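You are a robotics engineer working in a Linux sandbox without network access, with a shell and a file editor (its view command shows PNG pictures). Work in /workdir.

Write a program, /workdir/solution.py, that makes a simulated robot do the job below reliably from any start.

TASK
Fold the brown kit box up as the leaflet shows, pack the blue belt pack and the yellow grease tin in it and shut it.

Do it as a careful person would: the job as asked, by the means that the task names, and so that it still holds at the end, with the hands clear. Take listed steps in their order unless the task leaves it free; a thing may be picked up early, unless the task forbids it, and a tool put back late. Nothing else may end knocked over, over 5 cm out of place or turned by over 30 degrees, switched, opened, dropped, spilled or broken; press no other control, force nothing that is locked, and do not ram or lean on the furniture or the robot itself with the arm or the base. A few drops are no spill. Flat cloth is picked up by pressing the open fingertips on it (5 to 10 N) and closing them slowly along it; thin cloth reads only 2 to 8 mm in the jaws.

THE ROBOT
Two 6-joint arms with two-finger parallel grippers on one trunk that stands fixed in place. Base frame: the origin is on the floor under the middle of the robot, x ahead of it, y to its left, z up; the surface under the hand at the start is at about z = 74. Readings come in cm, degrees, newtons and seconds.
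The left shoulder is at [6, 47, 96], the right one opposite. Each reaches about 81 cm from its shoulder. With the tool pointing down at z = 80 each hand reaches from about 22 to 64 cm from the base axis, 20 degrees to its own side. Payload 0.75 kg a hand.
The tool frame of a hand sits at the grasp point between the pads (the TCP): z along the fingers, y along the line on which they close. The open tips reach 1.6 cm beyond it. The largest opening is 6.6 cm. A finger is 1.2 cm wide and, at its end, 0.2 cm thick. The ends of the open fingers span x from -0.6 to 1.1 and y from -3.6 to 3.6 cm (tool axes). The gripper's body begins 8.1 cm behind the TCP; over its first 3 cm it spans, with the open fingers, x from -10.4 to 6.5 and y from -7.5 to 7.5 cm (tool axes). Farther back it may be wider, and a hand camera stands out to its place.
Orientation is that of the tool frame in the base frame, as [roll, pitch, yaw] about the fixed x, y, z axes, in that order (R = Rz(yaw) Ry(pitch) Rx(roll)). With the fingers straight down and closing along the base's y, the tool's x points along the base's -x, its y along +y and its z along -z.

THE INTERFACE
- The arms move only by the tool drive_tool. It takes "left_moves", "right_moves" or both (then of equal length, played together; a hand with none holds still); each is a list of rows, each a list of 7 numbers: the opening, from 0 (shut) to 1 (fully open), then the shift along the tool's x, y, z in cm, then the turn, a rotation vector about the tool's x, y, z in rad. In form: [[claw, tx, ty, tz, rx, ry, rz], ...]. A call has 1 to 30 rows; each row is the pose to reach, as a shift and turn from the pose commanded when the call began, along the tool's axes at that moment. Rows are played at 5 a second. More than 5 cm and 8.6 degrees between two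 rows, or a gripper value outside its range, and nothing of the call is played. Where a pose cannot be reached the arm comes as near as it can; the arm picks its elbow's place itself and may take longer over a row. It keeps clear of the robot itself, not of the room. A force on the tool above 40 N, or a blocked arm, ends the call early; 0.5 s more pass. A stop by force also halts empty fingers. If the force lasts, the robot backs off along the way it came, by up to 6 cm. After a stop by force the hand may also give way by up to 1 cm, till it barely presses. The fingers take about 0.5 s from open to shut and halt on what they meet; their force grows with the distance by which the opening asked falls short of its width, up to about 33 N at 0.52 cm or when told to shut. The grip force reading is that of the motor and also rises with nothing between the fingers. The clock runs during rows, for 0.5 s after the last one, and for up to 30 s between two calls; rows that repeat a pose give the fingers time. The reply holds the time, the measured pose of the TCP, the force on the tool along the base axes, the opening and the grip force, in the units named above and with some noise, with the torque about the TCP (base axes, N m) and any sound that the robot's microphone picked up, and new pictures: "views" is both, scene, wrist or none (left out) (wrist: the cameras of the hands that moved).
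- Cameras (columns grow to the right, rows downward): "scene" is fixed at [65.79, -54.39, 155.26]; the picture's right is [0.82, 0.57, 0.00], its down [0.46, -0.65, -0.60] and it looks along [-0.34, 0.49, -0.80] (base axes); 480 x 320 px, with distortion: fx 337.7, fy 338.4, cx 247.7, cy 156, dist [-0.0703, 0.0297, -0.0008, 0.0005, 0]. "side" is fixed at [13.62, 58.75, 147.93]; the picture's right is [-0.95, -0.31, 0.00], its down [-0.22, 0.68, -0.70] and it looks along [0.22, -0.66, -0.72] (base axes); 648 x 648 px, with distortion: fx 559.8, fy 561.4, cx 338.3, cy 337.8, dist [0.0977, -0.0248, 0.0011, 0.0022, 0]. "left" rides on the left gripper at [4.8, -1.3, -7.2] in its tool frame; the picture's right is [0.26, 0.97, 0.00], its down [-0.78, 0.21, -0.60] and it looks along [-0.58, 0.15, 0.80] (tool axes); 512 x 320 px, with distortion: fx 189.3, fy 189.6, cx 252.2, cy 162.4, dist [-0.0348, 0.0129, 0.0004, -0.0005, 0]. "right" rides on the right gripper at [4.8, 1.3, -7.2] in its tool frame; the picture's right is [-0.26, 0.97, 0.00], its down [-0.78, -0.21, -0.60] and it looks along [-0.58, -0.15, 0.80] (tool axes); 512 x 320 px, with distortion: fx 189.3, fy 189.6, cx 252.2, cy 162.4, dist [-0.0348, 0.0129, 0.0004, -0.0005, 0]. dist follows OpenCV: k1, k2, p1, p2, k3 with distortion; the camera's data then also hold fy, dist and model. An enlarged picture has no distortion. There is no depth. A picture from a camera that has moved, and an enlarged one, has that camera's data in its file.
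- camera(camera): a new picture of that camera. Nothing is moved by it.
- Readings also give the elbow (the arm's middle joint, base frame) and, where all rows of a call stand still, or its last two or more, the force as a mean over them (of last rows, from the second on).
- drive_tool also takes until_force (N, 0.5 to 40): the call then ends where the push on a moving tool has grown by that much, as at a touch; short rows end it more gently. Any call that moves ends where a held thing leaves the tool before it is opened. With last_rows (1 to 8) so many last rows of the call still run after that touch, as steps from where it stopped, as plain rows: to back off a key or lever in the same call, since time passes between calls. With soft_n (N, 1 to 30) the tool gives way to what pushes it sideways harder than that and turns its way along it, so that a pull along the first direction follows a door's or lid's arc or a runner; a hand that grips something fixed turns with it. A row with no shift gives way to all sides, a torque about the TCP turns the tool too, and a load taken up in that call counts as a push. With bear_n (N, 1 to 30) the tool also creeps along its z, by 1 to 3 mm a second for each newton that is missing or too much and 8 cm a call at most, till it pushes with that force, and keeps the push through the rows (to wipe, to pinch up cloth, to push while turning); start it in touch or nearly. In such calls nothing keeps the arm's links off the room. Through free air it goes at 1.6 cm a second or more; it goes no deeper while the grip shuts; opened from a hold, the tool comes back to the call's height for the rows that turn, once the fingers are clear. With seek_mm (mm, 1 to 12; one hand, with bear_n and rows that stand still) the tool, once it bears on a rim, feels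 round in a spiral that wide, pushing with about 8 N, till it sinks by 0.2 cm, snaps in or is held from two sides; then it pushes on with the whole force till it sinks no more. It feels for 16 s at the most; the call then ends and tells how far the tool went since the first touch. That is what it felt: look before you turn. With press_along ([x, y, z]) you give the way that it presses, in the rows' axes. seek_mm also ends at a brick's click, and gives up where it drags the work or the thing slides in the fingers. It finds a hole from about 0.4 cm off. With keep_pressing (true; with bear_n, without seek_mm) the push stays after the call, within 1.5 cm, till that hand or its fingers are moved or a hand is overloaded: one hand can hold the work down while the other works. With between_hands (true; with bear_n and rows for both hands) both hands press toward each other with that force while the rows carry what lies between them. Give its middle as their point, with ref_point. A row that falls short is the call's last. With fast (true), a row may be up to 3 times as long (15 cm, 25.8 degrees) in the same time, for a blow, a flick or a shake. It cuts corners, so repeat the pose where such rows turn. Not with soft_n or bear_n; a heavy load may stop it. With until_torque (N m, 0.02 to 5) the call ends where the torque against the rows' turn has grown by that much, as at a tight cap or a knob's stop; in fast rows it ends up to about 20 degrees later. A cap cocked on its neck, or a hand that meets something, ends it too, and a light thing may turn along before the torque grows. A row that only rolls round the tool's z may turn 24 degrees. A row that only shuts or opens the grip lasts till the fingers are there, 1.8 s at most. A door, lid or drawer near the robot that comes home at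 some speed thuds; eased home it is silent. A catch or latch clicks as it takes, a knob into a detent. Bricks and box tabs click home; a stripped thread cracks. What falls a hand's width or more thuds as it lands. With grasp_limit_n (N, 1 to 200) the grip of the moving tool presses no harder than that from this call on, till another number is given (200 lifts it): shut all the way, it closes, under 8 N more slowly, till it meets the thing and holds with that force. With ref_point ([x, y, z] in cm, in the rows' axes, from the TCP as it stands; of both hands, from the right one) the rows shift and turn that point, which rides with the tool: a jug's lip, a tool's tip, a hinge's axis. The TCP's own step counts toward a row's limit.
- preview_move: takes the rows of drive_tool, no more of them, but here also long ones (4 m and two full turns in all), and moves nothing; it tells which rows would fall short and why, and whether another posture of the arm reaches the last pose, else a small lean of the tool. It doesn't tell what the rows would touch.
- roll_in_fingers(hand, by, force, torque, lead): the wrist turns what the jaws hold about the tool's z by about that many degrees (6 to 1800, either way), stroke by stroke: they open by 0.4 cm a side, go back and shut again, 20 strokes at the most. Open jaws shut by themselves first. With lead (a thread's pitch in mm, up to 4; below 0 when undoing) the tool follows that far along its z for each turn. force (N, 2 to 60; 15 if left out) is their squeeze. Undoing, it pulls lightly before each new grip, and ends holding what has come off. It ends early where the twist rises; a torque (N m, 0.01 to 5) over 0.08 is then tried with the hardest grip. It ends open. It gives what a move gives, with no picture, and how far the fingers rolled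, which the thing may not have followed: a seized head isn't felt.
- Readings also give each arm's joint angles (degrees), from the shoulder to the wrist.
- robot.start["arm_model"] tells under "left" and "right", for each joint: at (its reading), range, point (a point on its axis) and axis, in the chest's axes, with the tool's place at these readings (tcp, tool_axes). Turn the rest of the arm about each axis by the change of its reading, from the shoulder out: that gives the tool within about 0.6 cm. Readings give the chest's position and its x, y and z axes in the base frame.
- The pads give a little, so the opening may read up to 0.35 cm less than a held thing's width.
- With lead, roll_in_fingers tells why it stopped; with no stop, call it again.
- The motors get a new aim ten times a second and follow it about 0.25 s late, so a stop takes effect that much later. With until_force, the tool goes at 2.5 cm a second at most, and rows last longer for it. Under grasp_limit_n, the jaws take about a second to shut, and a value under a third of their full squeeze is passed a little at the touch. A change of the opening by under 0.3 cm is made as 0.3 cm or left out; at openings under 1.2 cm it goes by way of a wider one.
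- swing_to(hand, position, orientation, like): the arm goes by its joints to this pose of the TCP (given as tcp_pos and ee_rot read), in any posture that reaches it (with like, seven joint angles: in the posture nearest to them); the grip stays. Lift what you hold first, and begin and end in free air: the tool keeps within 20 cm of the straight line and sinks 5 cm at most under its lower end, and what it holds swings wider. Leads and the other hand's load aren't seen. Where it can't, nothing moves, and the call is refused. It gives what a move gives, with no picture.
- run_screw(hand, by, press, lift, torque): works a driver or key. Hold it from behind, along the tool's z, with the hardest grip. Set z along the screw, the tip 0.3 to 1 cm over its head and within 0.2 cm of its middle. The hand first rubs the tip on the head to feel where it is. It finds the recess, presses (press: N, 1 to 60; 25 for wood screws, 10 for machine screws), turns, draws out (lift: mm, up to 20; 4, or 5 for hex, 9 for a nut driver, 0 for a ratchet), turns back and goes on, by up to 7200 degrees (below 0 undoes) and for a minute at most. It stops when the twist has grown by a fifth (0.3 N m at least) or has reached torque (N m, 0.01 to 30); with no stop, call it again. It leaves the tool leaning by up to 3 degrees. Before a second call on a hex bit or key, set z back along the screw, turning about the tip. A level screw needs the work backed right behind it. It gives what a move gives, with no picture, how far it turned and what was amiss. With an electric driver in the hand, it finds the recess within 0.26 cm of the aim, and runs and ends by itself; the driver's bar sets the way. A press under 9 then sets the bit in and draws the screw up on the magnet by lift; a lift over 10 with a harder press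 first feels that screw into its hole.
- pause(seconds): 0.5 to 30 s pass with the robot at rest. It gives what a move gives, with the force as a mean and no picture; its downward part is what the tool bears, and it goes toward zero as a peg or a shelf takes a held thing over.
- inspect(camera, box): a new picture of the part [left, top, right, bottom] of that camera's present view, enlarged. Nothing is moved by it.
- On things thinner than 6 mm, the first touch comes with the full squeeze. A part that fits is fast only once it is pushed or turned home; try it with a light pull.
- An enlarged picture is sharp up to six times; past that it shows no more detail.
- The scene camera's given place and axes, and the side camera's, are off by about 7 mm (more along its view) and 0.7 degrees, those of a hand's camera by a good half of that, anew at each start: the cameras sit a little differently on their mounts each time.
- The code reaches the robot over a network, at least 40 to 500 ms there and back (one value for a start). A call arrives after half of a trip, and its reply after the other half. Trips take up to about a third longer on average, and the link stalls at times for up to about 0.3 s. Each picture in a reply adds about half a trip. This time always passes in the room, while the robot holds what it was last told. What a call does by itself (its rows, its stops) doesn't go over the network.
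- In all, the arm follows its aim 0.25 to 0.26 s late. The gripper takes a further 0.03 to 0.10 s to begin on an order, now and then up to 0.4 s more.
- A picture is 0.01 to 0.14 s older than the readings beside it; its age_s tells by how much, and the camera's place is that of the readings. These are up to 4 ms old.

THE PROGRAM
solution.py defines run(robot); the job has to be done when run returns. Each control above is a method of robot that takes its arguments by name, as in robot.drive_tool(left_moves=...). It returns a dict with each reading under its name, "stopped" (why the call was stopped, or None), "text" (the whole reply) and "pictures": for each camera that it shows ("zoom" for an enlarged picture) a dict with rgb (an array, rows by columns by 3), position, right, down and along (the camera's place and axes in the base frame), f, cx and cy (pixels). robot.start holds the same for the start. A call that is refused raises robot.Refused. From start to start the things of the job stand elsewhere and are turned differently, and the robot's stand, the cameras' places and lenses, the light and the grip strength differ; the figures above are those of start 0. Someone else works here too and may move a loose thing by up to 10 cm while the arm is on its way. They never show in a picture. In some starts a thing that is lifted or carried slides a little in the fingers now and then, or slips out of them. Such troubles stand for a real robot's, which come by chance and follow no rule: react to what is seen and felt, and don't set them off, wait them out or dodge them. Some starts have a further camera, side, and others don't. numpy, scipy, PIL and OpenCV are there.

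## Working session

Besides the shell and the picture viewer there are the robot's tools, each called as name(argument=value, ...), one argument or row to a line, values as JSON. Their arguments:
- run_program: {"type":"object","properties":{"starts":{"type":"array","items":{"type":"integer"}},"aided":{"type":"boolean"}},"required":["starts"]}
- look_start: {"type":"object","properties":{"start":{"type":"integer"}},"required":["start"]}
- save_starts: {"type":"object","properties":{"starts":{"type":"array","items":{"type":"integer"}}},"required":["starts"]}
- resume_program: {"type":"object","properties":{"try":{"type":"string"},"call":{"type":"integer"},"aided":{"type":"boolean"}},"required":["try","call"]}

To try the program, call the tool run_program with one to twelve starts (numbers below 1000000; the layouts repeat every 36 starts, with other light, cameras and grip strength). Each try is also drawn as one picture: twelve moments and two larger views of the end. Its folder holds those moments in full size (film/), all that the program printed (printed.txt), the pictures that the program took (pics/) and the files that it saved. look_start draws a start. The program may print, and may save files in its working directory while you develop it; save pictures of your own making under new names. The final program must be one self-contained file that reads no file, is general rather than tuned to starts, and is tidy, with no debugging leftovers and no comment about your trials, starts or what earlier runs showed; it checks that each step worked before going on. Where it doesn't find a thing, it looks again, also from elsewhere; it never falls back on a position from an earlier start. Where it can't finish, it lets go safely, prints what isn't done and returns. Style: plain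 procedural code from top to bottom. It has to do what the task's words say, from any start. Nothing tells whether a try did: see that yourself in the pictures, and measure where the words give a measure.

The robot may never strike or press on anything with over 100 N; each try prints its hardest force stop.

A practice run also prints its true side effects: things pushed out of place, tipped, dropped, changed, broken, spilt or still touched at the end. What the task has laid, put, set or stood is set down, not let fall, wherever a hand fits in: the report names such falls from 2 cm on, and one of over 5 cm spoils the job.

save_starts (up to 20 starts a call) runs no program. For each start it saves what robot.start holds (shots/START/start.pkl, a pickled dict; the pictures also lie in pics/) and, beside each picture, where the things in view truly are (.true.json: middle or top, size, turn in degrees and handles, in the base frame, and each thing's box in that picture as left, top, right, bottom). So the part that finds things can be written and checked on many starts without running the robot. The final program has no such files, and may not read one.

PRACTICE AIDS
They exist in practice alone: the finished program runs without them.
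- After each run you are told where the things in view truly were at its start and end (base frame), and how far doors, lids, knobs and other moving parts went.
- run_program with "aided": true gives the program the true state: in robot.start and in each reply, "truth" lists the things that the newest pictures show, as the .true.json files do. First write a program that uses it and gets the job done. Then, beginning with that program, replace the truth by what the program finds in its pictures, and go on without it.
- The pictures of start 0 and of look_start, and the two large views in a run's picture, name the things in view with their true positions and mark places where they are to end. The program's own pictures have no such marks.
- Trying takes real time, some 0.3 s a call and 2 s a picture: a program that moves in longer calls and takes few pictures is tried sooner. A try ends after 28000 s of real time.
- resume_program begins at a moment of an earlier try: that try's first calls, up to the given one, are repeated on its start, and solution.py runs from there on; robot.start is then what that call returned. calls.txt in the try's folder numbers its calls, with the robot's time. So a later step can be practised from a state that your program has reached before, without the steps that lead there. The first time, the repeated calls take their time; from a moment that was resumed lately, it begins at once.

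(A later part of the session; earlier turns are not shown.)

```bash
cd /workdir; cat src/g_plan.py src/h_shift.py; cat src/k_lid.py src/l_run.py
```

```text
# ---------------------------------------------------------------- finding room for both hands

HOLD_FORCE = 18
HOLDING = attitudes((0, 15, 30, 43), 8)
FLOOR_PLACES = grid((-6, -3, 0, 3, 6), (-5.5, -2, 2, 5.5))
LID_PLACES = grid((-6, -3, 0, 3, 6), (16.5, 19.5, 22.5, 25))
FRONT_PLACES = grid((-6, 0, 6), (-10.3,))


def stop(tip, R, grip, side=0, push=(0, 0, 0), bends=None):
    """A place for a fingertip, with the tool's axes and a force to exert, all in the box frame.
    The stops that tell how the card is bent at that moment are the ones checked for room."""
    return SimpleNamespace(tip=vec(*tip), R=R, grip=grip, side=side, push=vec(*push), bends=bends)


def in_world(s, pose=None):
    R, t = box_axes(pose)
    tcp = s.tip - s.R @ (TIP + vec(0, s.side * s.grip * OPENING / 2, 0))
    return t + R @ tcp, R @ s.R, s.grip, R @ s.push


def tip_drop(R):
    """How far a fingertip's lowest corner lies under its middle."""
    return 0.62 * abs(R[2, 0]) + 0.1 * abs(R[2, 1]) + 0.04


def bundle(ways, cards):
    """Ways (cost, stops) as arrays, with what it costs each hand to pass the card at each checked stop."""
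    keys = [[s for s in stops if s.bends is not None] for _, stops in ways]
    tip, R, grip, side, push = (np.array([[getattr(s, field) for s in stops] for stops in keys])
                                for field in ("tip", "R", "grip", "side", "push"))
    tcp = tip - R @ TIP - R[..., 1] * (side * grip * OPENING / 2)[..., None]
    costs = {}
    for hand in HANDS:
        centres = hand_balls(hand, tcp, R, grip)
        gaps = [card_gap(centres[:, k], *trees) for k, trees in enumerate(cards)]
        costs[hand] = vec(*(cost for cost, _ in ways)) + tightness(np.min(gaps, 0), 2)
    return SimpleNamespace(stops=[stops for _, stops in ways], costs=costs, tip=tip, tcp=tcp, R=R, grip=grip, push=push)


def holds_on(places, force=HOLD_FORCE):
    """Ways in which shut fingers may press on the card; staying where a hand presses already is the cheapest."""
    ways = [(0.5 * np.arccos(-R[2, 2]), [stop((x, y, CARD + tip_drop(R)), R, 0, 0, -force * UP, {})])
            for x, y in places for R in HOLDING]
    held = [now.arm[hand].hold for hand in HANDS if now.arm[hand].hold]
    return ways + [(-0.5, [s]) for s in held if length(places - s.tip[:2]).min() < 1]


def make_job(name, ways, holds, state):
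    """A piece of work for one hand while the other holds the card, with the creases as in state.
    Each help by that other hand comes with the checked stops of the work during which it is given."""
    bends = [s.bends for s in ways[0][1] if s.bends is not None]
    points = [card_points({**state, **bent}) for bent in bends]
    cards = [(raised(all_of_it), raised(card_points({**state, **bent}, bent))) for all_of_it, bent in zip(points, bends)]
    around = [(raised(np.vstack(points)),)] * sum(s.bends is not None for s in holds[0][1])
    work = bundle(ways, cards)
    for plan in now.failed:  # a way that has been tried in vain, and those much like it, are less welcome
        if plan.job.name == name:
            work.costs[plan.hand] += 0.5 * np.exp(-4 * np.abs(work.R - work.R[plan.index]).max((1, 2, 3)))
    return SimpleNamespace(name=name, work=work, helps=[(bundle(holds, around), slice(None))], card=np.vstack(points)[::3])


def table_gap(points):
    return points @ now.edge.axes[:, 0] - now.edge.distance


def rate(hand, ways, pose, things, limit=np.inf):
    """The ways that a hand can take with the box at a pose, cheapest first: index, cost and the balls swept."""
    R, t = box_axes(pose)
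    index = np.flatnonzero(ways.costs[hand] < limit)
    q = inverse(hand, ways.tcp[index] @ R.T + t, R @ ways.R[index])
    cost = ways.costs[hand][index] + joint_cost(q).max(1)
    keep = (cost < limit) & (np.abs(np.diff(q, axis=1)).max((1, 2), initial=0) < 1.5)
    index, q, cost = index[keep], q[keep], cost[keep]
    swept, tips = balls(hand, q, ways.grip[index]), ways.tip[index] @ R.T + t
    cost += tightness(room_gap(swept, things).min(1), 2)
    cost += np.where(tips[..., 2] < TABLE + 1, tightness(table_gap(tips) + 1, 3), 0).max(1)
    k = np.argmax(length(ways.push[0]))  # the robot keeps clear of itself where its arms are told to be
    told = balls(hand, q[:, k] + joint_torques(hand, q[:, k], ways.push[index, k] @ R.T) / STIFFNESS, ways.grip[index, k])
    cost += tightness((plate_gap(told) - RADII).min(-1) - 0.3, 0.5)
    order = np.argsort(cost)[:np.sum(cost < limit)]
    return index[order], cost[order], np.concatenate([swept, told[:, None]], 1)[order]


def card_room(points, pose):
    """The cost of having card at these points of the box frame, for the leaflet and the plate."""
    R, t = box_axes(pose)
    points = points @ R.T + t
    under_plate = np.hypot(np.maximum(points[:, 0] - PLATE[0], 0), np.maximum(PLATE[1] - 2.5 - points[:, 2], 0))
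    return 0.5 * tightness(min(leaflet_gap(points).min() + 0.5, under_plate.min() - 1), 2.5)


def choose(job, pose, things, limit=np.inf):
    """The best hand and way for a job, and the best ways for the other hand to help."""
    best = SimpleNamespace(job=job, cost=limit, hand=None)
    base = card_room(job.card, pose)
    for hand in HANDS:
        works = rate(hand, job.work, pose, things, best.cost - base)
        if len(works[0]) == 0:
            continue
        rated = [rate(OTHER[hand], ways, pose, things, best.cost - base - works[1][0]) for ways, _ in job.helps]
        for i, cost, swept in list(zip(*works))[:12]:
            total, helps = base + cost, []
            for (ways, during), (index, costs, held) in zip(job.helps, rated):
                twist = np.cross(job.work.tip[i] - ways.tip[index[:400], :1], job.work.push[i])[:, during, 2]
                costs = costs[:400] + np.abs(twist).max(1, initial=0) / 50
                near = np.flatnonzero(total + costs < best.cost)
                if len(near) == 0:
                    break
                costs = costs[near] + tightness(arm_gap(held[near], swept[during]).min(1) - 1.5, 3)
                total, helps = total + costs.min(), helps + [ways.stops[index[near[costs.argmin()]]]]
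            if total < best.cost and len(helps) == len(rated):
                best = SimpleNamespace(job=job, cost=total, hand=hand, index=i, stops=job.work.stops[i], swept=swept,
                                       helps=helps)
    return best


def approach(hand, s, above=1.5):
    p, R, grip, _ = in_world(s)
    q = inverse(hand, p + UP * above, R)
    if np.isnan(q).any():
        raise Trouble("the %s hand can't reach" % hand)
    travel(hand, q, grip)


def follow(hand, stops, pace=0.8, **options):
    play({hand: line(hand, [in_world(s) for s in stops], pace)}, **options)


def bearing(hand, push=(0, 0, 0)):
    """Rows for the holding hand to bear down, and to push sideways as well."""
    arm = now.arm[hand]
    return line(hand, [(*forward(hand, arm.q), arm.grip, way(*(arm.hold.push + push)))])


def touch_down(hand, s):
    """Set the fingers lightly on a place; tell whether they came to rest at its height."""
    approach(hand, s)
    follow(hand, [stop(s.tip, s.R, 0, 0, -2 * UP)], 0.6)
    now.arm[hand].hold = s
    return abs(tip_at(hand)[2] - s.tip[2]) < 0.55


def take_hold(plan):
    """Have the other hand hold the card for a plan; tell whether it does so where it should."""
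    holder, s = OTHER[plan.hand], plan.helps[0][0]
    if now.arm[holder].hold is s and length(tip_at(holder) - s.tip) < 1:
        follow(holder, [s], rest=0)
        return True
    let_go(holder)
    retire(plan.hand)
    landed = touch_down(holder, s)
    if landed:
        play({holder: bearing(holder)})
    else:
        retire(holder)
    before = world(*s.tip)
    look_at_box()
    return landed and now.arm[holder].hold is s and length(world(*s.tip) - before) < 1

# ---------------------------------------------------------------- sliding the box

DRAG_FORCE = 11
TRUNK = 10  # card that is pushed under the robot's plate must stay this far ahead
EASY = 2.6  # for a plan that costs more, the box is first slid to a better place
SPAN = vec(1, 1, 22)  # how far the card's ends go for each change of its pose


def slide_is_clear(rim, goal, things):
    """Whether the card gets to a pose without nearing the leaflet, the table's edge, the robot or a loose thing."""
    def gaps(pose):
        R, t = box_axes(pose)
        points = rim @ R.T + t
        return vec(leaflet_gap(points).min(), table_gap(t) - 8, points[:, 0].min() - TRUNK,
                   *(thing_gap(thing, points).min() for thing in things))

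    allowed = np.minimum(gaps(now.box) - 0.2, 1.3)
    return all((gaps(pose) >= allowed).all() for pose in np.linspace(goal, now.box, 8)[:-1])


def best_pose(jobs, things):
    """The pose within a straight slide at which the first job can be done and the next ones are easiest."""
    square = np.pi * np.round(now.box[2] / np.pi)
    poses = grid(range(27, 55, 3), range(-20, 21, 4), square + np.radians(np.arange(-36, 49, 12)))
    efforts = length((poses - now.box) * SPAN) / 20
    rim = folded(RIM_PANEL, RIM, now.angles)[::2, 0]
    best = SimpleNamespace(cost=np.inf, pose=None)
    for total, pose in zip(np.sort(efforts), poses[np.argsort(efforts)]):
        if total >= best.cost or not slide_is_clear(rim, pose, things):
            continue
        first = choose(jobs[0], pose, things, min(2 * EASY, 1 + (best.cost - total) / 2))
        total += 2 * max(0, first.cost - 1) if first.hand else np.inf
        for job in jobs[1:]:
            if total < best.cost:
                total += max(0, choose(job, pose, things, EASY).cost - 1) * 0.6
        if total < best.cost:
            best = SimpleNamespace(cost=total, pose=pose, plan=first)
    return best


def drag_holds(goal):
    """Places far apart at which both hands can press on the card all the way to a pose, or None."""
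    places = [places for name, places in (("floor", FLOOR_PLACES), ("back", LID_PLACES), ("front", FRONT_PLACES))
              if now.angles[name] < 8 and not (name == "floor" and now.packed)]
    if not places:
        return None
    ways = bundle(holds_on(np.vstack(places), DRAG_FORCE), [(raised(card_points()),)])
    options = []
    for hand in HANDS:
        costs = np.full((3, len(ways.stops)), np.inf)
        swept = np.zeros((3, len(ways.stops), len(RADII), 3))
        for k, pose in enumerate(np.linspace(now.box, goal, 3)):
            index, costs_there, swept_there = rate(hand, ways, pose, now.things, 3)
            costs[k, index], swept[k, index] = costs_there, swept_there[:, 0]
        index = np.argsort(costs.max(0))[:400]
        options.append((index, costs.max(0)[index], swept[:, index]))
    (lefts, left_costs, left_swept), (rights, right_costs, right_swept) = options
    best = 8, None
    for k, left in enumerate(lefts):
        total = left_costs[k] + right_costs + 25 / (length(ways.tip[rights, 0] - ways.tip[left, 0]) + 0.1)
        near = np.flatnonzero(total < best[0])
        if len(near):
            gaps = np.min([arm_gap(ones[near], other[k]) for ones, other in zip(right_swept, left_swept)], 0)
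            total = total[near] + tightness(gaps - 1.5, 3)
            if total.min() < best[0]:
                best = total.min(), {"left": ways.stops[left][0], "right": ways.stops[rights[near[total.argmin()]]][0]}
    return best[1]


def drag(holds, goal):
    """Press on the card with both hands and slide it to a pose."""
    for hand in HANDS:
        retire(hand)
    if all(touch_down(hand, s) for hand, s in holds.items()):
        poses = np.linspace(now.box, goal, int(length((goal - now.box) * SPAN) / 0.8) + 2)
        paths = {}
        for hand, s in holds.items():
            places = [in_world(s, pose) for pose in poses]
            ahead = 0.45 * DRAG_FORCE * unit(places[-1][0] - places[0][0] + 1e-6)
            paths[hand] = line(hand, places[:1] + [(p, R, grip, push + ahead) for p, R, grip, push in places])
        play(paths, rest=2)
        now.box = goal
    for hand in HANDS:
        let_go(hand)
    look_at_box()


def slide_box(goal):
    """Slide the box to a pose, in as many legs as it takes."""
    for hand in HANDS:
        let_go(hand)
    far = np.inf
    for _ in range(7):
        before, far = far, length((goal - now.box) * SPAN)
        if not 1.8 < far < before - 1:
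            return
        legs = (now.box + (goal - now.box) * share * min(1, 18 / far) for share in (1, 0.5, 0.25))
        holds, leg = next(((holds, leg) for leg in legs for holds in [drag_holds(leg)] if holds), (None, None))
        if not holds:
            return
        drag(holds, leg)

# ---------------------------------------------------------------- shutting the lid

LID_REACH = 19.75  # from the back wall's foot to the flap's fold, when flat
SWING = ((14, 0), (22, 2), (30, 5), (42, 7), (54, 8), (66, 9), (78, 10), (90, 11),
         (90, 24), (90, 36), (90, 48), (90, 58))  # the back wall's and the lid's creases on the way


def under_lid(R, back, lid, depth, force=1.0, checked=False):
    """Shut fingers behind the lid, some way down from the flap's fold. While the lid is flatter than
    the fingers lean, it is their side that carries the fold."""
    A, t = placements({**now.angles, "back": back, "lid": lid})["lid"]
    if back + lid < 63:
        tip = A @ vec(0, 27.36, 0) + t + 0.3 * BACK + depth * turn(vec(np.radians(21), 0, 0)) @ R[:, 2]
    else:
        tip = A @ vec(0, 27.36 - depth, -0.25) + t
    return stop(tip, R, 0, 0, force * spoke(BACK, back + lid + 90), {"back": back, "lid": lid} if checked else None)


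def lid_stops(skew, side):
    """The lid is lifted by the flap's fold till it stays up a little; then the fingers get under it and swing it."""
    R, under = along_edge(BACK, skew, side, 20), along_edge(BACK, skew, side, 48)
    root = vec(0, 7.65, tip_drop(R))
    stops = [stop(root + BACK * (LID_REACH + 1.8) + 0.3 * UP, R, 1, side, bends={"flap": 90}),
             stop(root + BACK * (LID_REACH + 0.8), R, 1, side, -2.5 * UP),
             stop(root + BACK * LID_REACH, R, 1, side, -5 * BACK - 2 * UP)]
    stops += [stop(root + LID_REACH * spoke(BACK, a), R, 1, side, bends={"back": a}) for a in (35, 70)]
    stops += [stop((0, 31, 2), under, 0, bends={"back": 20})]
    stops += [under_lid(under, back, lid, np.interp(back, (22, 90), (4.2, 3.6)), min(lid, 1), lid in (8, 24, 58))
              for back, lid in SWING]
    return stops + [under_lid(under, 90, lid, 3.6, 2, lid == 78) for lid in (66, 70, 74, 78, 90)]


def guide_stops(skew, side, lean):
    """The other hand holds the box by its front wall, then steers the flap in behind that wall."""
    R = along_edge(-BACK, skew, side, lean)
    path = [(-7.6, 5.9, 0), (-9, 7, 0), (-9, 8.8, 0), (-5.6, 8.8, 3), (-6, 7.9, 3), (-6.2, 7.2, 3), (-6.4, 6.6, 3),
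            (-6.5, 6.3, 3), (-9, 7, 0)]
    return ([stop((0, -7.4, 5.6 + tip_drop(R)), R, 0, 0, (0, 6, -HOLD_FORCE), {})]
            + [stop((0, y, z), R, 0, 0, (0, push, 0), {} if y == -5.6 else None) for y, z, push in path])


def lid_job(name, state):
    ways = [(abs(skew) / 40, lid_stops(skew, side)) for skew, side in product(SKEWS[:5], (1, -1))]
    holds = [(abs(skew) / 60 + (lean > 30) * 0.2, guide_stops(skew, side, lean))
             for skew, side, lean in product(SKEWS[:7], (1, -1), (30, 40))]
    job = make_job(name, ways, holds, state)
    job.helps[0][0].costs = dict.fromkeys(HANDS, vec(*(cost for cost, _ in holds)))  # these fingers are meant to touch
    return job


def lift_lid(hand, stops):
    """Lift the flat lid by friction on the flap's fold till the back wall's crease gives, and let it down again."""
    def at(angle, press, lift=0):
        return stop(root + LID_REACH * spoke(BACK, angle), R, 1, side,
                    lift * spoke(BACK, angle + 90) - press * spoke(BACK, angle))

    R, side = stops[0].R, stops[0].side
    approach(hand, stops[0], 1.2)
    follow(hand, stops[:3], 0.5)
    root = tip_at(hand, side) - LID_REACH * BACK
    for angles in ((0,), (1, 2, 3, 5), (8, 12, 16), (20, 25, 30), (36, 42, 48), (54, 60, 66, 70)):
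        follow(hand, [at(a, np.interp(a, (8, 30, 60), (8, 4, 1.5)), min(a / 2, 1.3) - (a == 0)) for a in angles], rest=0)
    clear = root + (LID_REACH + 1) * spoke(BACK, 17)
    follow(hand, [at(a, 2) for a in np.linspace(66, 20, 9)] + [stop(clear + d, R, 1, side) for d in (0, vec(0, 1, 7))])
    now.angles["back"] = 20
    look_at_box("back")


def shut_lid(plan):
    """Swing the lid over, steer its flap in and press it down, and see whether it stays shut."""
    hand, guide = plan.hand, OTHER[plan.hand]
    if now.angles["back"] < 13:
        lift_lid(hand, plan.stops)
    if now.angles["back"] < 13 or not now.arm[guide].hold:
        return
    passed = sum(back + lid < now.angles["back"] + now.angles["lid"] - 22 for back, lid in SWING[:-3])
    swing, closing = plan.stops[6 + passed:18], plan.stops[18:]
    entry = stop(swing[0].tip + 7 * BACK, swing[0].R, 0)
    approach(hand, entry, 0.5)
    follow(hand, [entry] + swing, 1.0)
    now.arm[guide].hold = None
    follow(guide, plan.helps[0][1:5], 0.5)
    for lowering, steering in zip(closing, plan.helps[0][5:9]):
        play({hand: line(hand, [in_world(lowering)], 0.5), guide: line(guide, [in_world(steering)], 0.5)})
    follow(guide, plan.helps[0][9:])
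    follow(hand, closing[-1:], 0.5)
    push_home(hand, closing[-1], 6)
    down = tip_at(hand)[2] - closing[-1].tip[2] < 0.7
    follow(hand, [stop(closing[-1].tip + 3 * UP, closing[-1].R, 0)], 0.3)
    now.angles.update(back=90, lid=90, flap=90)
    retire(guide)
    look_at_box("lid")
    now.shut = down and now.angles["lid"] > 84 and now.angles["back"] > 82

# ---------------------------------------------------------------- the whole job

# For each kind of crease: how the work is planned, how it is done, and the angle that it leaves.
WORK = {"side": (panel_job, raise_panel, 88), "ear": (ear_job, turn_ear, 83), "top": (lift_job, lift_front, 42),
        "front": (roll_job, lock_front, 90), "wing": (panel_job, raise_panel, 90),
        "flap": (panel_job, raise_panel, 75), "lid": (lid_job, shut_lid, 90)}
LEAST = {"side": 85, "ear": 62, "top": 24, "wing": 84, "flap": 62}  # the least angles at which creases have to rest


def jobs_for(names, later=()):
    """Jobs for some creases as the card is now, and for later ones as it will be by then."""
    jobs = [WORK[kind(name)][0](name, now.angles) for name in names]
    state = {**now.angles, **{name: WORK[kind(name)][2] for name in names}}
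    for name in later:
        jobs.append(WORK[kind(name)][0](name, state))
        state[name] = WORK[kind(name)][2]
    return jobs


def make_room(jobs):
    """Slide the box to where the next jobs are easier; loose things that bar every such place are set aside."""
    loose = [thing.name for thing in now.things if thing.name not in now.packed]
    for aside in [[]] + [[name] for name in loose] + [loose]:
        best = best_pose(jobs, [thing for thing in now.things if thing.name in loose and thing.name not in aside])
        if best.pose is not None:
            break
    else:
        return
    swept = best.plan.swept.reshape(-1, 3)
    needed = [card_points() @ R.T + t for R, t in map(box_axes, np.linspace(now.box, best.pose, 4))]
    needed = np.vstack(needed + [swept[swept[:, 2] < TABLE + 5]])
    if all(set_aside(thing, needed) for thing in now.things if thing.name in aside):
        slide_box(best.pose)


def next_plan(names, later=()):
    """A plan for the easiest of some creases; the box is moved first if none of them is easy where it is."""
    for limit in (EASY, 1.5 * EASY, 3 * EASY, np.inf):
        jobs = jobs_for(names)
        plan = min((choose(job, now.box, now.things, limit) for job in jobs), key=lambda plan: plan.cost)
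        if plan.hand:
            return plan
        if np.isfinite(limit):
            make_room(jobs_for(names, later))
    raise Trouble("there is no room to work on the %s" % kind(names[0]))


def still_open(names):
    """Which of some creases still want work; the front wall has to be lifted before it can be locked."""
    if names == ["front"]:
        return [] if now.locked else ["top"] if now.angles["front"] < LEAST["top"] else names
    if names == ["lid"]:
        return [] if now.shut else names
    return [name for name in names if now.angles[name] < LEAST[kind(name)]]


def fold(names, later=()):
    """Fold some creases, the easiest first, each till it is seen or felt to be done."""
    name, troubled, now.failed = names[0], False, []
    for _ in range(len(names) + 8):
        try:
            if troubled:
                look_at_box(name)
            troubled, left = False, still_open(names)
            if not left:
                return
            plan = next_plan(left, [crease for crease in later if crease not in left])
            name = plan.job.name
            now.failed.append(plan)
            if take_hold(plan):
                WORK[kind(name)][1](plan)
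        except Trouble as trouble:
            print("Trying again, since", trouble)
            troubled = True
    if troubled or still_open(names):
        raise Trouble("the %s won't fold" % kind(name))


def pack_things():
    next_plan(["lid"])
    for hand in HANDS:
        let_go(hand)
    for thing in now.things:
        pack(thing)


def run(robot):
    now.robot, now.reading = robot, robot.start
    now.arm = {hand: SimpleNamespace(offset=np.zeros(6), hold=None) for hand in HANDS}
    now.angles = dict.fromkeys(PANELS, 0.0)
    now.box, now.leaflet, now.things, now.packed = np.zeros(3), None, [], []
    now.locked, now.clicks, now.shut, now.failed = [], 0, False, []
    for hand in HANDS:
        note_camera(hand, robot.start["pictures"][hand])
        take_over(hand)
    steps = [("finding the blank and the things", survey),
             ("raising the sides", fold, SIDES, EARS + ["top", "front"]),
             ("turning the ears in", fold, EARS, ["top", "front"]),
             ("raising and locking the front wall", fold, ["front"], ["front"]),
             ("raising the lid's wings and flap", fold, WINGS + ["flap"], ["lid"]),
             ("packing", pack_things),
             ("shutting the lid", fold, ["lid"])]
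    try:
        while steps:
            steps[0][1](*steps[0][2:])
            steps.pop(0)
        print("The box is folded, packed and shut.")
    except (Trouble, robot.Refused) as trouble:
        print("Stopped, since %s. Not done: %s." % (trouble, ", ".join(step[0] for step in steps)))
    for hand in HANDS:
        try:
            retire(hand)
        except (Trouble, robot.Refused) as trouble:
            print("The %s hand stays where it is, since %s." % (hand, trouble))
```

```bash
cd /workdir; cat src/i_fold.py src/j_pack.py
```

```text
# ---------------------------------------------------------------- raising walls, wings and the flap

PRISE_FORCE, PRESS_FORCE = 12, 30
SKEWS = (0, 12, -12, 24, -24, 36, -36, 46, -46)
FOLDS = {"side": (170, 90), "wing": (166, 90), "flap": (130, 72), "top": (120, 0)}  # how far to bend; the rest after


def along_edge(out, skew, side, lean):
    """Axes for a hand whose fingers close across an edge, with the finger on one side outermost:
    tilted along the edge by skew, and outward by lean."""
    skew, lean = np.radians([skew, lean])
    down = -np.sin(lean) * out - np.cos(lean) * UP
    return frame(np.cos(skew) * down + np.sin(skew) * vec(-out[1], out[0], 0),
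                 side * (np.cos(lean) * out - np.sin(lean) * UP))


def spoke(out, angle):
    return out * np.cos(np.radians(angle)) + UP * np.sin(np.radians(angle))


def hinge(name):
    """The foot of a crease's middle, the way out from it, and how far out the edge lies that it is lifted by."""
    panel = PANELS["inner" if name == "top" else name]
    return panel.pivot * (1, 1, 0), panel.out, ((panel.outline - panel.pivot[:2]) @ panel.out[:2]).max()


def prise_stops(name, shift, R, side):
    """The outer finger comes down on the table and slides against a flat panel's edge."""
    root, out, width = hinge(name)
    root = root + shift * PANELS[name].axis + UP * tip_drop(R)
    return [stop(root + out * (width + 0.8) + 0.3 * UP, R, 1, side, bends={}),
            stop(root + out * (width + 0.8), R, 1, side, -2.5 * UP),
            stop(root + out * width, R, 1, side, -6 * out - 2 * UP),
            stop(root + width * spoke(out, 20), R, 1, side, -PRISE_FORCE * out, {name: 20}),
            stop(root + width * spoke(out, 60), R, 1, side, bends={name: 60})]


def crease_stops(name, shift, R, side):
    """The outer finger gets under a lifted panel and turns it well past upright, since card springs back."""
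    def at(radius, angle, rise, push=(0, 0, 0), bends=None):
        return stop(root + radius * spoke(out, angle) + UP * rise, R, 1, side, push, bends)

    (root, out, width), most = hinge(name), FOLDS[kind(name)][0]
    root = root + shift * PANELS[name].axis + UP * tip_drop(R)
    stops = [at(width + 0.9, 0, 0.35, bends={name: 20})]
    stops += [at(width, a, -1.4, -3 * out, {name: a} if a == 90 else None) for a in range(20, 91, 14)]
    stops += [at(width - np.interp(a, (105, 135), (1.6, 0.8)), a, 0.6 * np.sin(np.radians(a - 90)), a / 30 * spoke(out, a + 90),
                 {name: a} if a == most else None) for a in np.linspace(90, most, 6)[1:]]
    return stops + [at(width, most - 25, 0.6), at(width, min(115, most - 25), 2.2, bends={name: 90})]


def panel_job(name, state):
    out = PANELS[name].out
    shifts = -out[0] * vec(1, 3) if name in WINGS else (0, -3, 3)
    ways = [(abs(skew) / 90 + abs(shift) / 15 + (lean > 7) * 0.15 + (second != 10) * 0.2,
             prise_stops(name, shift, along_edge(out, skew, side, lean), side)
             + crease_stops(name, shift, along_edge(out, skew, side, second), side))
            for shift, skew, side, (lean, second) in product(shifts, SKEWS, (1, -1), ((7, 10), (7, 0), (14, 10), (14, 22)))]
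    places = LID_PLACES if "lid" in chain(name) else FLOOR_PLACES
    return make_job(name, ways, holds_on(places), state)


def prise_once(hand, name, stops, top):
    """Press a fingertip against a panel's edge and lift it by friction; tell how high it got."""
    (_, out, width), R, side, holder = hinge(name), stops[0].R, stops[0].side, OTHER[hand]

    def at(angle, facing, lift):
        press = PRISE_FORCE * np.interp(facing, (45, 75), (1, 0.3))
        return stop(root + width * spoke(out, angle), R, 1, side,
                    lift * spoke(out, facing + 90) - press * spoke(out, 0.9 * facing))

    play({hand: line(hand, [in_world(s) for s in stops[:2]], 0.5)}, rest=0)
    play({hand: line(hand, [in_world(stops[2])], 0.5), holder: bearing(holder, 3 * out)})
    start, held = tip_at(hand, side) - width * out, tip_at(holder)
    root, angle = start, 0
    arc = [at(0, 0, -1)] + [at(a, a, a / 4) for a in (4, 8, 12)]
    for _ in range(9):
        counter = 0.75 * PRISE_FORCE * out * np.cos(np.radians(angle))
        play({hand: line(hand, [in_world(s) for s in arc], 0.6), holder: bearing(holder, counter)}, rest=0)
        here, root = tip_at(hand, side), start + out * np.clip((tip_at(holder) - held) @ out, -2, 0)
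        along, high = (here - root) @ out, here[2] - root[2]
        if np.hypot(along, high) < width - 1:
            break
        angle = np.degrees(np.arctan2(high, along))
        if angle > top - 4:
            break
        arc = [at(min(angle + ahead, top), angle + 0.7 * ahead, 3.5) for ahead in (5, 10, 15)]
    clear = stops[0].tip + 0.2 * out + UP * (high + 0.3)
    back = [in_world(stop(p, R, 1, side)) for p in (here + 0.3 * (clear - here), clear)]
    play({hand: line(hand, back), holder: bearing(holder)}, rest=0)
    return angle


def prise(plan, top):
    """Bring the hand to a panel's edge, and lift that if it lies flat; tell whether there is room under it."""
    lifted = sum(now.angles[name] for name in chain("inner" if plan.job.name == "top" else plan.job.name)) > 14
    approach(plan.hand, plan.stops[5 * lifted], 1.2)
    return lifted or any(prise_once(plan.hand, plan.job.name, plan.stops, top) > 0.65 * top for _ in range(3))


def push_home(hand, s, most, near=0.3):
    """Push harder, up to some force, till the finger has got near a stop; tell whether it has."""
    arm = now.arm[hand]
    for _ in range(8):
        short = s.tip - tip_at(hand, s.side)
        if length(short) < near or length(arm.push) > most:
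            break
        play({hand: [step(arm.q, arm.grip, arm.push + 4 * way(*short) / max(1, length(short)))]}, rest=1)
    return length(s.tip - tip_at(hand, s.side)) < near


def raise_panel(plan):
    """Lift a panel, crease it, and see how it stands."""
    hand, name = plan.hand, plan.job.name
    if prise(plan, 56):
        follow(hand, plan.stops[5:-2], 0.7)
        push_home(hand, plan.stops[-3], 22 if name in SIDES else 9)
        follow(hand, plan.stops[-2:], rest=0)
        now.angles.update({name: FOLDS[kind(name)][1], **ears_of(name, -38)})
    look_at_box(name)


# ---------------------------------------------------------------- turning the ears in

def ear_stops(name, state, lean, side):
    """Take an ear between the pads and turn it round its crease. Past square the jaws are eased to a fork,
    so that the hand needn't turn all the way and may lean."""
    def radial(angle):
        return vec(-s * np.sin(np.radians(angle)), end * np.cos(np.radians(angle)), 0)

    def at(angle, width, rise=0, push=0, bends=None):
        heading = np.clip(angle, 10, 125)
        across = radial(heading + 90)
        tilt = np.radians(lean * np.clip((angle - 100) / 40, 0, 1))
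        R = frame(np.sin(tilt) * across - np.cos(tilt) * UP, -side * across)
        tip = vec(9.15 * s, 7.32 * end, 2.9 + rise) + 3.9 * radial(angle) + 0.6 * radial(heading)
        if angle > 100:
            return stop(tip - across * CARD / 2, R, width / OPENING, side, push * radial(angle + 90), bends)
        return stop(tip, R, width / OPENING, 0, push * across, bends)

    (_, s, end), first = name, state[name]
    stops = [at(first, 5.5, 3.5, bends={}), at(first, 5.5, bends={name: first}), at(max(first, 10), 0)]
    stops += [at(max(a, first), 0, 0, 1.5, {name: a} if a in (50, 100) else None) for a in (25, 50, 75, 100)]
    stops += [at(115, 1.4, 0, 1.5), at(132, 1.4, 0, 2), at(150, 1.4, 0, 2.5, {name: 150, ("side", s): 90})]
    return stops + [at(120, 1.4), at(92, 1.4), at(92, 0),
                    at(92, 0, -1.2), at(90, 2, -1.2), at(90, 2, 3.5, bends={name: 90})]


def ear_job(name, state):
    ways = [(lean / 40, ear_stops(name, state, lean, side)) for lean, side in product((0, 14), (1, -1))]
    return make_job(name, ways, holds_on(FLOOR_PLACES), state)


def turn_ear(plan):
    """Turn an ear in; unless the pads feel it both before and after, see where it is."""
    hand, name, stops = plan.hand, plan.job.name, plan.stops
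    approach(hand, stops[0], 0.1)
    follow(hand, stops[:3], rest=3)
    felt = jaws(hand) > 0.08
    if felt:
        follow(hand, stops[3:10], 0.7)
        push_home(hand, stops[9], 6)
        follow(hand, stops[10:13], 0.7, rest=3)
        felt = jaws(hand) > 0.08
        follow(hand, stops[13:], rest=0)
        now.angles[name] = 83 if felt else 50
    else:
        follow(hand, stops[1::-1], rest=0)
        now.angles[name] = 50
    look_at_box(None if felt else name)


# ---------------------------------------------------------------- the front wall and its roll

def lift_stops(R):
    """Pinch the upright inner wall, and carry it round the front wall's crease and part of the way back."""
    def at(angle, width, push=0, rise=0, bend=None):
        tip = vec(0, -7.66, 3.9 + rise + tip_drop(R)) + 5.3 * spoke(-BACK, angle)
        return stop(tip, R, width / OPENING, 0, push * spoke(-BACK, angle + 90), bend and rolled(angle, bend))

    return ([at(0, 0, bend=90)] + [at(a, 0, 3) for a in (15, 30, 45, 60, 75)]
            + [at(90, 0, 4, bend=5), at(72, 0), at(55, 0), at(55, 2), at(55, 2, rise=3.5, bend=40)])


def lift_job(name, state):
    ways = [(abs(skew) / 90 + (lean > 7) * 0.15,
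             prise_stops(name, 0, along_edge(-BACK, skew, side, lean), side)
             + crease_stops(name, 0, along_edge(-BACK, skew, side, 5), side)[:-2]
             + lift_stops(along_edge(-BACK, skew, side, 0)))
            for skew, side, lean in product(SKEWS, (1, -1), (7, 14))]
    return make_job(name, ways, holds_on(FLOOR_PLACES), {**state, "front": 0})


def lift_front(plan):
    """Raise the front wall by its inner wall, so that it stays up enough for fingers to get under it."""
    hand, lifting = plan.hand, plan.stops[-11:]
    if prise(plan, 72):
        follow(hand, plan.stops[5:-11] + lifting[:1], 0.7, rest=3)
        now.angles.update(rolled(0, 60))
        if jaws(hand) > 0.08:
            follow(hand, lifting[1:], 0.7, rest=0)
            now.angles.update(rolled(40, 42))
        else:
            follow(hand, [stop(lifting[0].tip + UP * rise, lifting[0].R, 0.3) for rise in (0, 4)], rest=0)
    look_at_box("front")


def roll_stops(state, x, skew, side):
    """Roll the inner wall over the ears with one fingertip, and hold the double wall loosely between the pads."""
    def at(y, z, width, lean=0, push=(0, 0), bends=None):
        R = along_edge(-BACK, skew, side, lean)
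        return stop((x, y, z + tip_drop(R)), R, width / OPENING, -side, (0, *push), bends)

    def on_wall(front, bend, radius=3.4, width=6, lean=24, off=0, checked=False):
        normal = spoke(-BACK, front + bend + 90)
        tip = vec(0, -7.66, 0) + 5.9 * spoke(-BACK, front) + radius * spoke(-BACK, front + bend) - (0.35 + off) * normal
        return at(*tip[1:], width, lean, np.clip(bend / 30, 0, 3) * normal[1:] * (off == 0),
                  rolled(front, bend) if checked else None)

    front, bend = (state["front"], state["top"] + state["inner"]) if state["front"] > 10 else (40, 40)
    stops = [on_wall(front, bend, off=1.8, checked=True)]
    stops += [on_wall(*angles) for angles in np.linspace((front, bend), (82, max(bend, 60)), 4)]
    stops += [on_wall(82, max(bend, 80)), on_wall(82, max(bend, 100), 3.6, checked=True), on_wall(85, 120, 3.9, 5.8, 12),
              on_wall(88, 138, 4.1, 4.4, 4), on_wall(90, 152, 4.2, 3.2, 0)]
    return stops + [at(-5.2, 0.8, 3, push=(0, -2)), at(-6.3, 0.7, 1.6, push=(-1, -2)),
                    at(-6.95, 0.7, 0.75, push=(0, -1), bends=rolled(90, 180)),
                    at(-6.3, 0.8, 2.2), at(-6.3, 7, 2.2, bends=rolled(90, 180))]


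def roll_job(name, state):
    """While one hand holds the rolled wall, the other presses on its top, best with the fingertips across it."""
    ways = [(abs(skew) / 60 + abs(x) / 20, roll_stops(state, x, skew, side))
            for x, skew, side in product((0, 4, -4), SKEWS[:5], (1, -1))]
    job = make_job(name, ways, holds_on(FLOOR_PLACES), state)
    presses = [(0.3 * np.arccos(-R[2, 2]) + R[1, 2] ** 2 + 0.5 * (1 - abs(R[1, 0])),
                [stop((x, -6.95, 5.7 + tip_drop(R)), R, 0, 0, -PRESS_FORCE * UP, {})])
               for x in (-7, -4, 4, 7) for R in HOLDING]
    shut = {**state, **rolled(90, 180)}
    job.helps.append((bundle(presses, [(raised(card_points(shut)), raised(card_points(shut, ["front", *SIDES])))]), [2, 3]))
    return job


def press_tabs(plan):
    """Press on the rolled wall's top with the other hand, and try the jaws at several widths till the tabs
    find their slots. The press stays on till the first hand has left."""
    hand, presser, press = plan.hand, OTHER[plan.hand], plan.helps[1][0]
    let_go(presser)
    approach(presser, press)
    follow(presser, [stop(press.tip, press.R, 0, 0, -4 * UP)], 0.5)
    if tip_at(presser)[2] > press.tip[2] - 0.6:
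        follow(presser, [press], rest=2)
        for width in (1.1, 0.6, 1.1, 0.45, 1.1, 0.7, 1.2, 0, 1.1, 0.55, 1.2):
            play({hand: [step(now.arm[hand].q, width / OPENING)]}, rest=3)
            if now.clicks >= 2:
                break
    follow(hand, plan.stops[13:], rest=0)
    follow(presser, [stop(press.tip + UP * rise, press.R, 0) for rise in (0, 2.5)], rest=0)


def lock_front(plan):
    """Push the front wall upright and roll the inner wall in; it is locked when both tabs click home."""
    hand, stops = plan.hand, plan.stops
    now.clicks = 0
    approach(hand, stops[0], 0.1)
    follow(hand, stops[:7], 0.7)
    for k in (7, 8, 9, 10):
        follow(hand, stops[k:k + 1], 0.7)
        push_home(hand, stops[k], 14, 0.8)
        if tip_at(hand, stops[k].side)[2] > stops[k].tip[2] + 2.2:
            follow(hand, stops[k - 1::-1], rest=0)
            now.angles.update(rolled(50, max(55, now.angles["top"] + now.angles["inner"])))
            break
    else:
        follow(hand, stops[11:13], 0.7, rest=3)
        now.angles.update(rolled(90, 180))
        press_tabs(plan)
        now.angles.update(rolled(50, 110))
    if now.clicks >= 2:
        now.locked = [name for name in PANELS if kind(name) in ("front", "top", "inner", "side")]
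        now.locked += [("ear", s, -1) for s in (1, -1)]
        now.angles.update(dict.fromkeys(now.locked, 90))
    look_at_box(None if now.locked else "front")

# ---------------------------------------------------------------- carrying the loose things

GRIP_SKEWS = (0, 14, -14, 28, -28, 42, -42)
RELEASE = 5.9  # how far the jaws open to let a thing go


def pose_in_box(pose):
    return vec(*in_box(vec(*pose[:2], TABLE))[:2], pose[2] - now.box[2])


def grasps(thing, poses, floor, width):
    """For each hand and skew, the cheapest way down to a thing that lies in one of some poses of the box frame."""
    def stops(x, y, heading, skew):
        R = along_edge(rot_z(heading)[:, 1], skew, 1, 0)
        tip = vec(x, y, floor + tip_drop(R)) + 0.9 * R[:, 2] * (1, 1, 0)
        return [stop(tip + UP * height, R, width / OPENING, bends={}) for height in (8.5 - floor, 0.3)]

    headings = np.radians(np.arange(0, 360, 180 if thing.size[0] > OPENING else 20))
    options = list(product(poses, headings, GRIP_SKEWS))
    ways = bundle([(abs(skew) / 80, stops(x, y, yaw + heading, skew)) for (x, y, yaw), heading, skew in options],
                  [(raised(card_points()),)] * 2)
    others = [other for other in now.things if other is not thing]
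    return {(hand, options[i][2]): SimpleNamespace(cost=cost, stops=ways.stops[i], pose=options[i][0])
            for hand in HANDS for i, cost in list(zip(*rate(hand, ways, now.box, others)[:2]))[::-1]}


def plan_carry(thing, targets, floor):
    """The hand, the way to take a thing and the way to set it down level in one of some poses; or None."""
    picks, puts = grasps(thing, [pose_in_box(thing.pose)], 0, OPENING), grasps(thing, targets, floor, RELEASE)
    best = min(picks.keys() & puts.keys(), key=lambda key: (picks[key].cost + puts[key].cost, key), default=None)
    return best and (best[0], picks[best], puts[best])


def carry(thing, targets, floor):
    """Take a thing and set it down in one of some poses; tell whether it stayed in the fingers till then."""
    def holding():
        return abs(jaws(hand) - (thing.size[1] - 0.2)) < 0.6

    def gripping(s, push=0):
        return stop(s.tip, s.R, 0, 0, -push * UP)

    hand, pick, put = plan_carry(thing, targets, floor)
    retire(OTHER[hand])
    approach(hand, pick.stops[0], 0)
    follow(hand, pick.stops, rest=2)
    if tip_at(hand)[2] - pick.stops[1].tip[2] < 0.9:
        follow(hand, [gripping(pick.stops[1])], rest=4)
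    held = holding()
    if held:
        others, now.things = now.things, [other for other in now.things if other is not thing]
        try:
            follow(hand, [gripping(pick.stops[0])], 1.2, carrying=True)
            play({hand: route(hand, inverse(hand, *in_world(gripping(put.stops[0]))[:2]), 0)}, carrying=True)
            follow(hand, [gripping(put.stops[1], 2)], rest=2, carrying=True)
            held = holding()
        except Trouble:
            held = False
        now.things = others
    p, R = forward(hand, now.arm[hand].q)
    height = put.stops[0].tip[2] - tip_at(hand)[2]
    play({hand: line(hand, [(p, R, RELEASE / OPENING)])}, rest=3)
    play({hand: line(hand, [(p + UP * max(height, 0), R, RELEASE / OPENING)])}, rest=0)
    if held:
        thing.pose = vec(*world(*put.pose[:2], 0)[:2], put.pose[2] + now.box[2])
    return held


def free_places(thing, keep_clear):
    """Poses in the box frame, nearest to the robot's middle, where a thing can lie away from some points."""
    spots = grid(range(24, 60, 3), range(-42, 43, 3), (TABLE,))
    R, t = box_axes()
    taken = np.vstack([keep_clear, card_points() @ R.T + t])
    free = cKDTree(taken[:, :2]).query(spots[:, :2])[0] > thing.size[0] / 2 + 4
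    free &= (table_gap(spots) > 6) & (leaflet_gap(spots) > 9)
    free &= ((spots @ now.edge.axes >= now.edge.low) & (spots @ now.edge.axes <= now.edge.high))[:, :2].all(1)
    for other in now.things:
        free &= thing_gap(other, spots) > (8 if other is not thing else 1)
    spots = sorted(spots[free], key=lambda spot: length(spot - (38, 0, TABLE)) + 0.5 * length(spot[:2] - thing.pose[:2]))
    return [pose_in_box(vec(x, y, yaw)) for x, y, _ in spots[:10] for yaw in np.radians((0, 45, 90, 135))]


def set_aside(thing, keep_clear):
    """Put a thing on a free place of the table; tell whether that worked."""
    for _ in range(3):
        look_at_thing(thing)
        places = free_places(thing, keep_clear)
        if not (places and plan_carry(thing, places, 0)):
            return False
        if carry(thing, places, 0):
            return True
    return False


def lies_inside(thing):
    x, y, yaw = pose_in_box(thing.pose)
    half = np.abs(rot_z(yaw)) @ thing.size / 2 if thing.size[0] > OPENING else thing.size / 2
    return abs(x) + half[0] < 10 and abs(y) + half[1] < 8.4


def pack(thing):
    """Put a thing on the box's floor, in the half that is free, and see that it lies there."""
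    for _ in range(7):
        look_at_thing(thing)
        if lies_inside(thing):
            now.packed.append(thing.name)
            return
        taken = [np.sign(pose_in_box(other.pose)[0]) for other in now.things if other.name in now.packed]
        targets = [vec(3.6 * s, 0.4, np.pi / 2) for s in (1, -1) if s not in taken]
        if plan_carry(thing, targets, CARD):
            carry(thing, targets, CARD)
        elif not set_aside(thing, np.zeros((0, 3))):
            break
    raise Trouble("the %s can't be put in the box" % thing.name)
```

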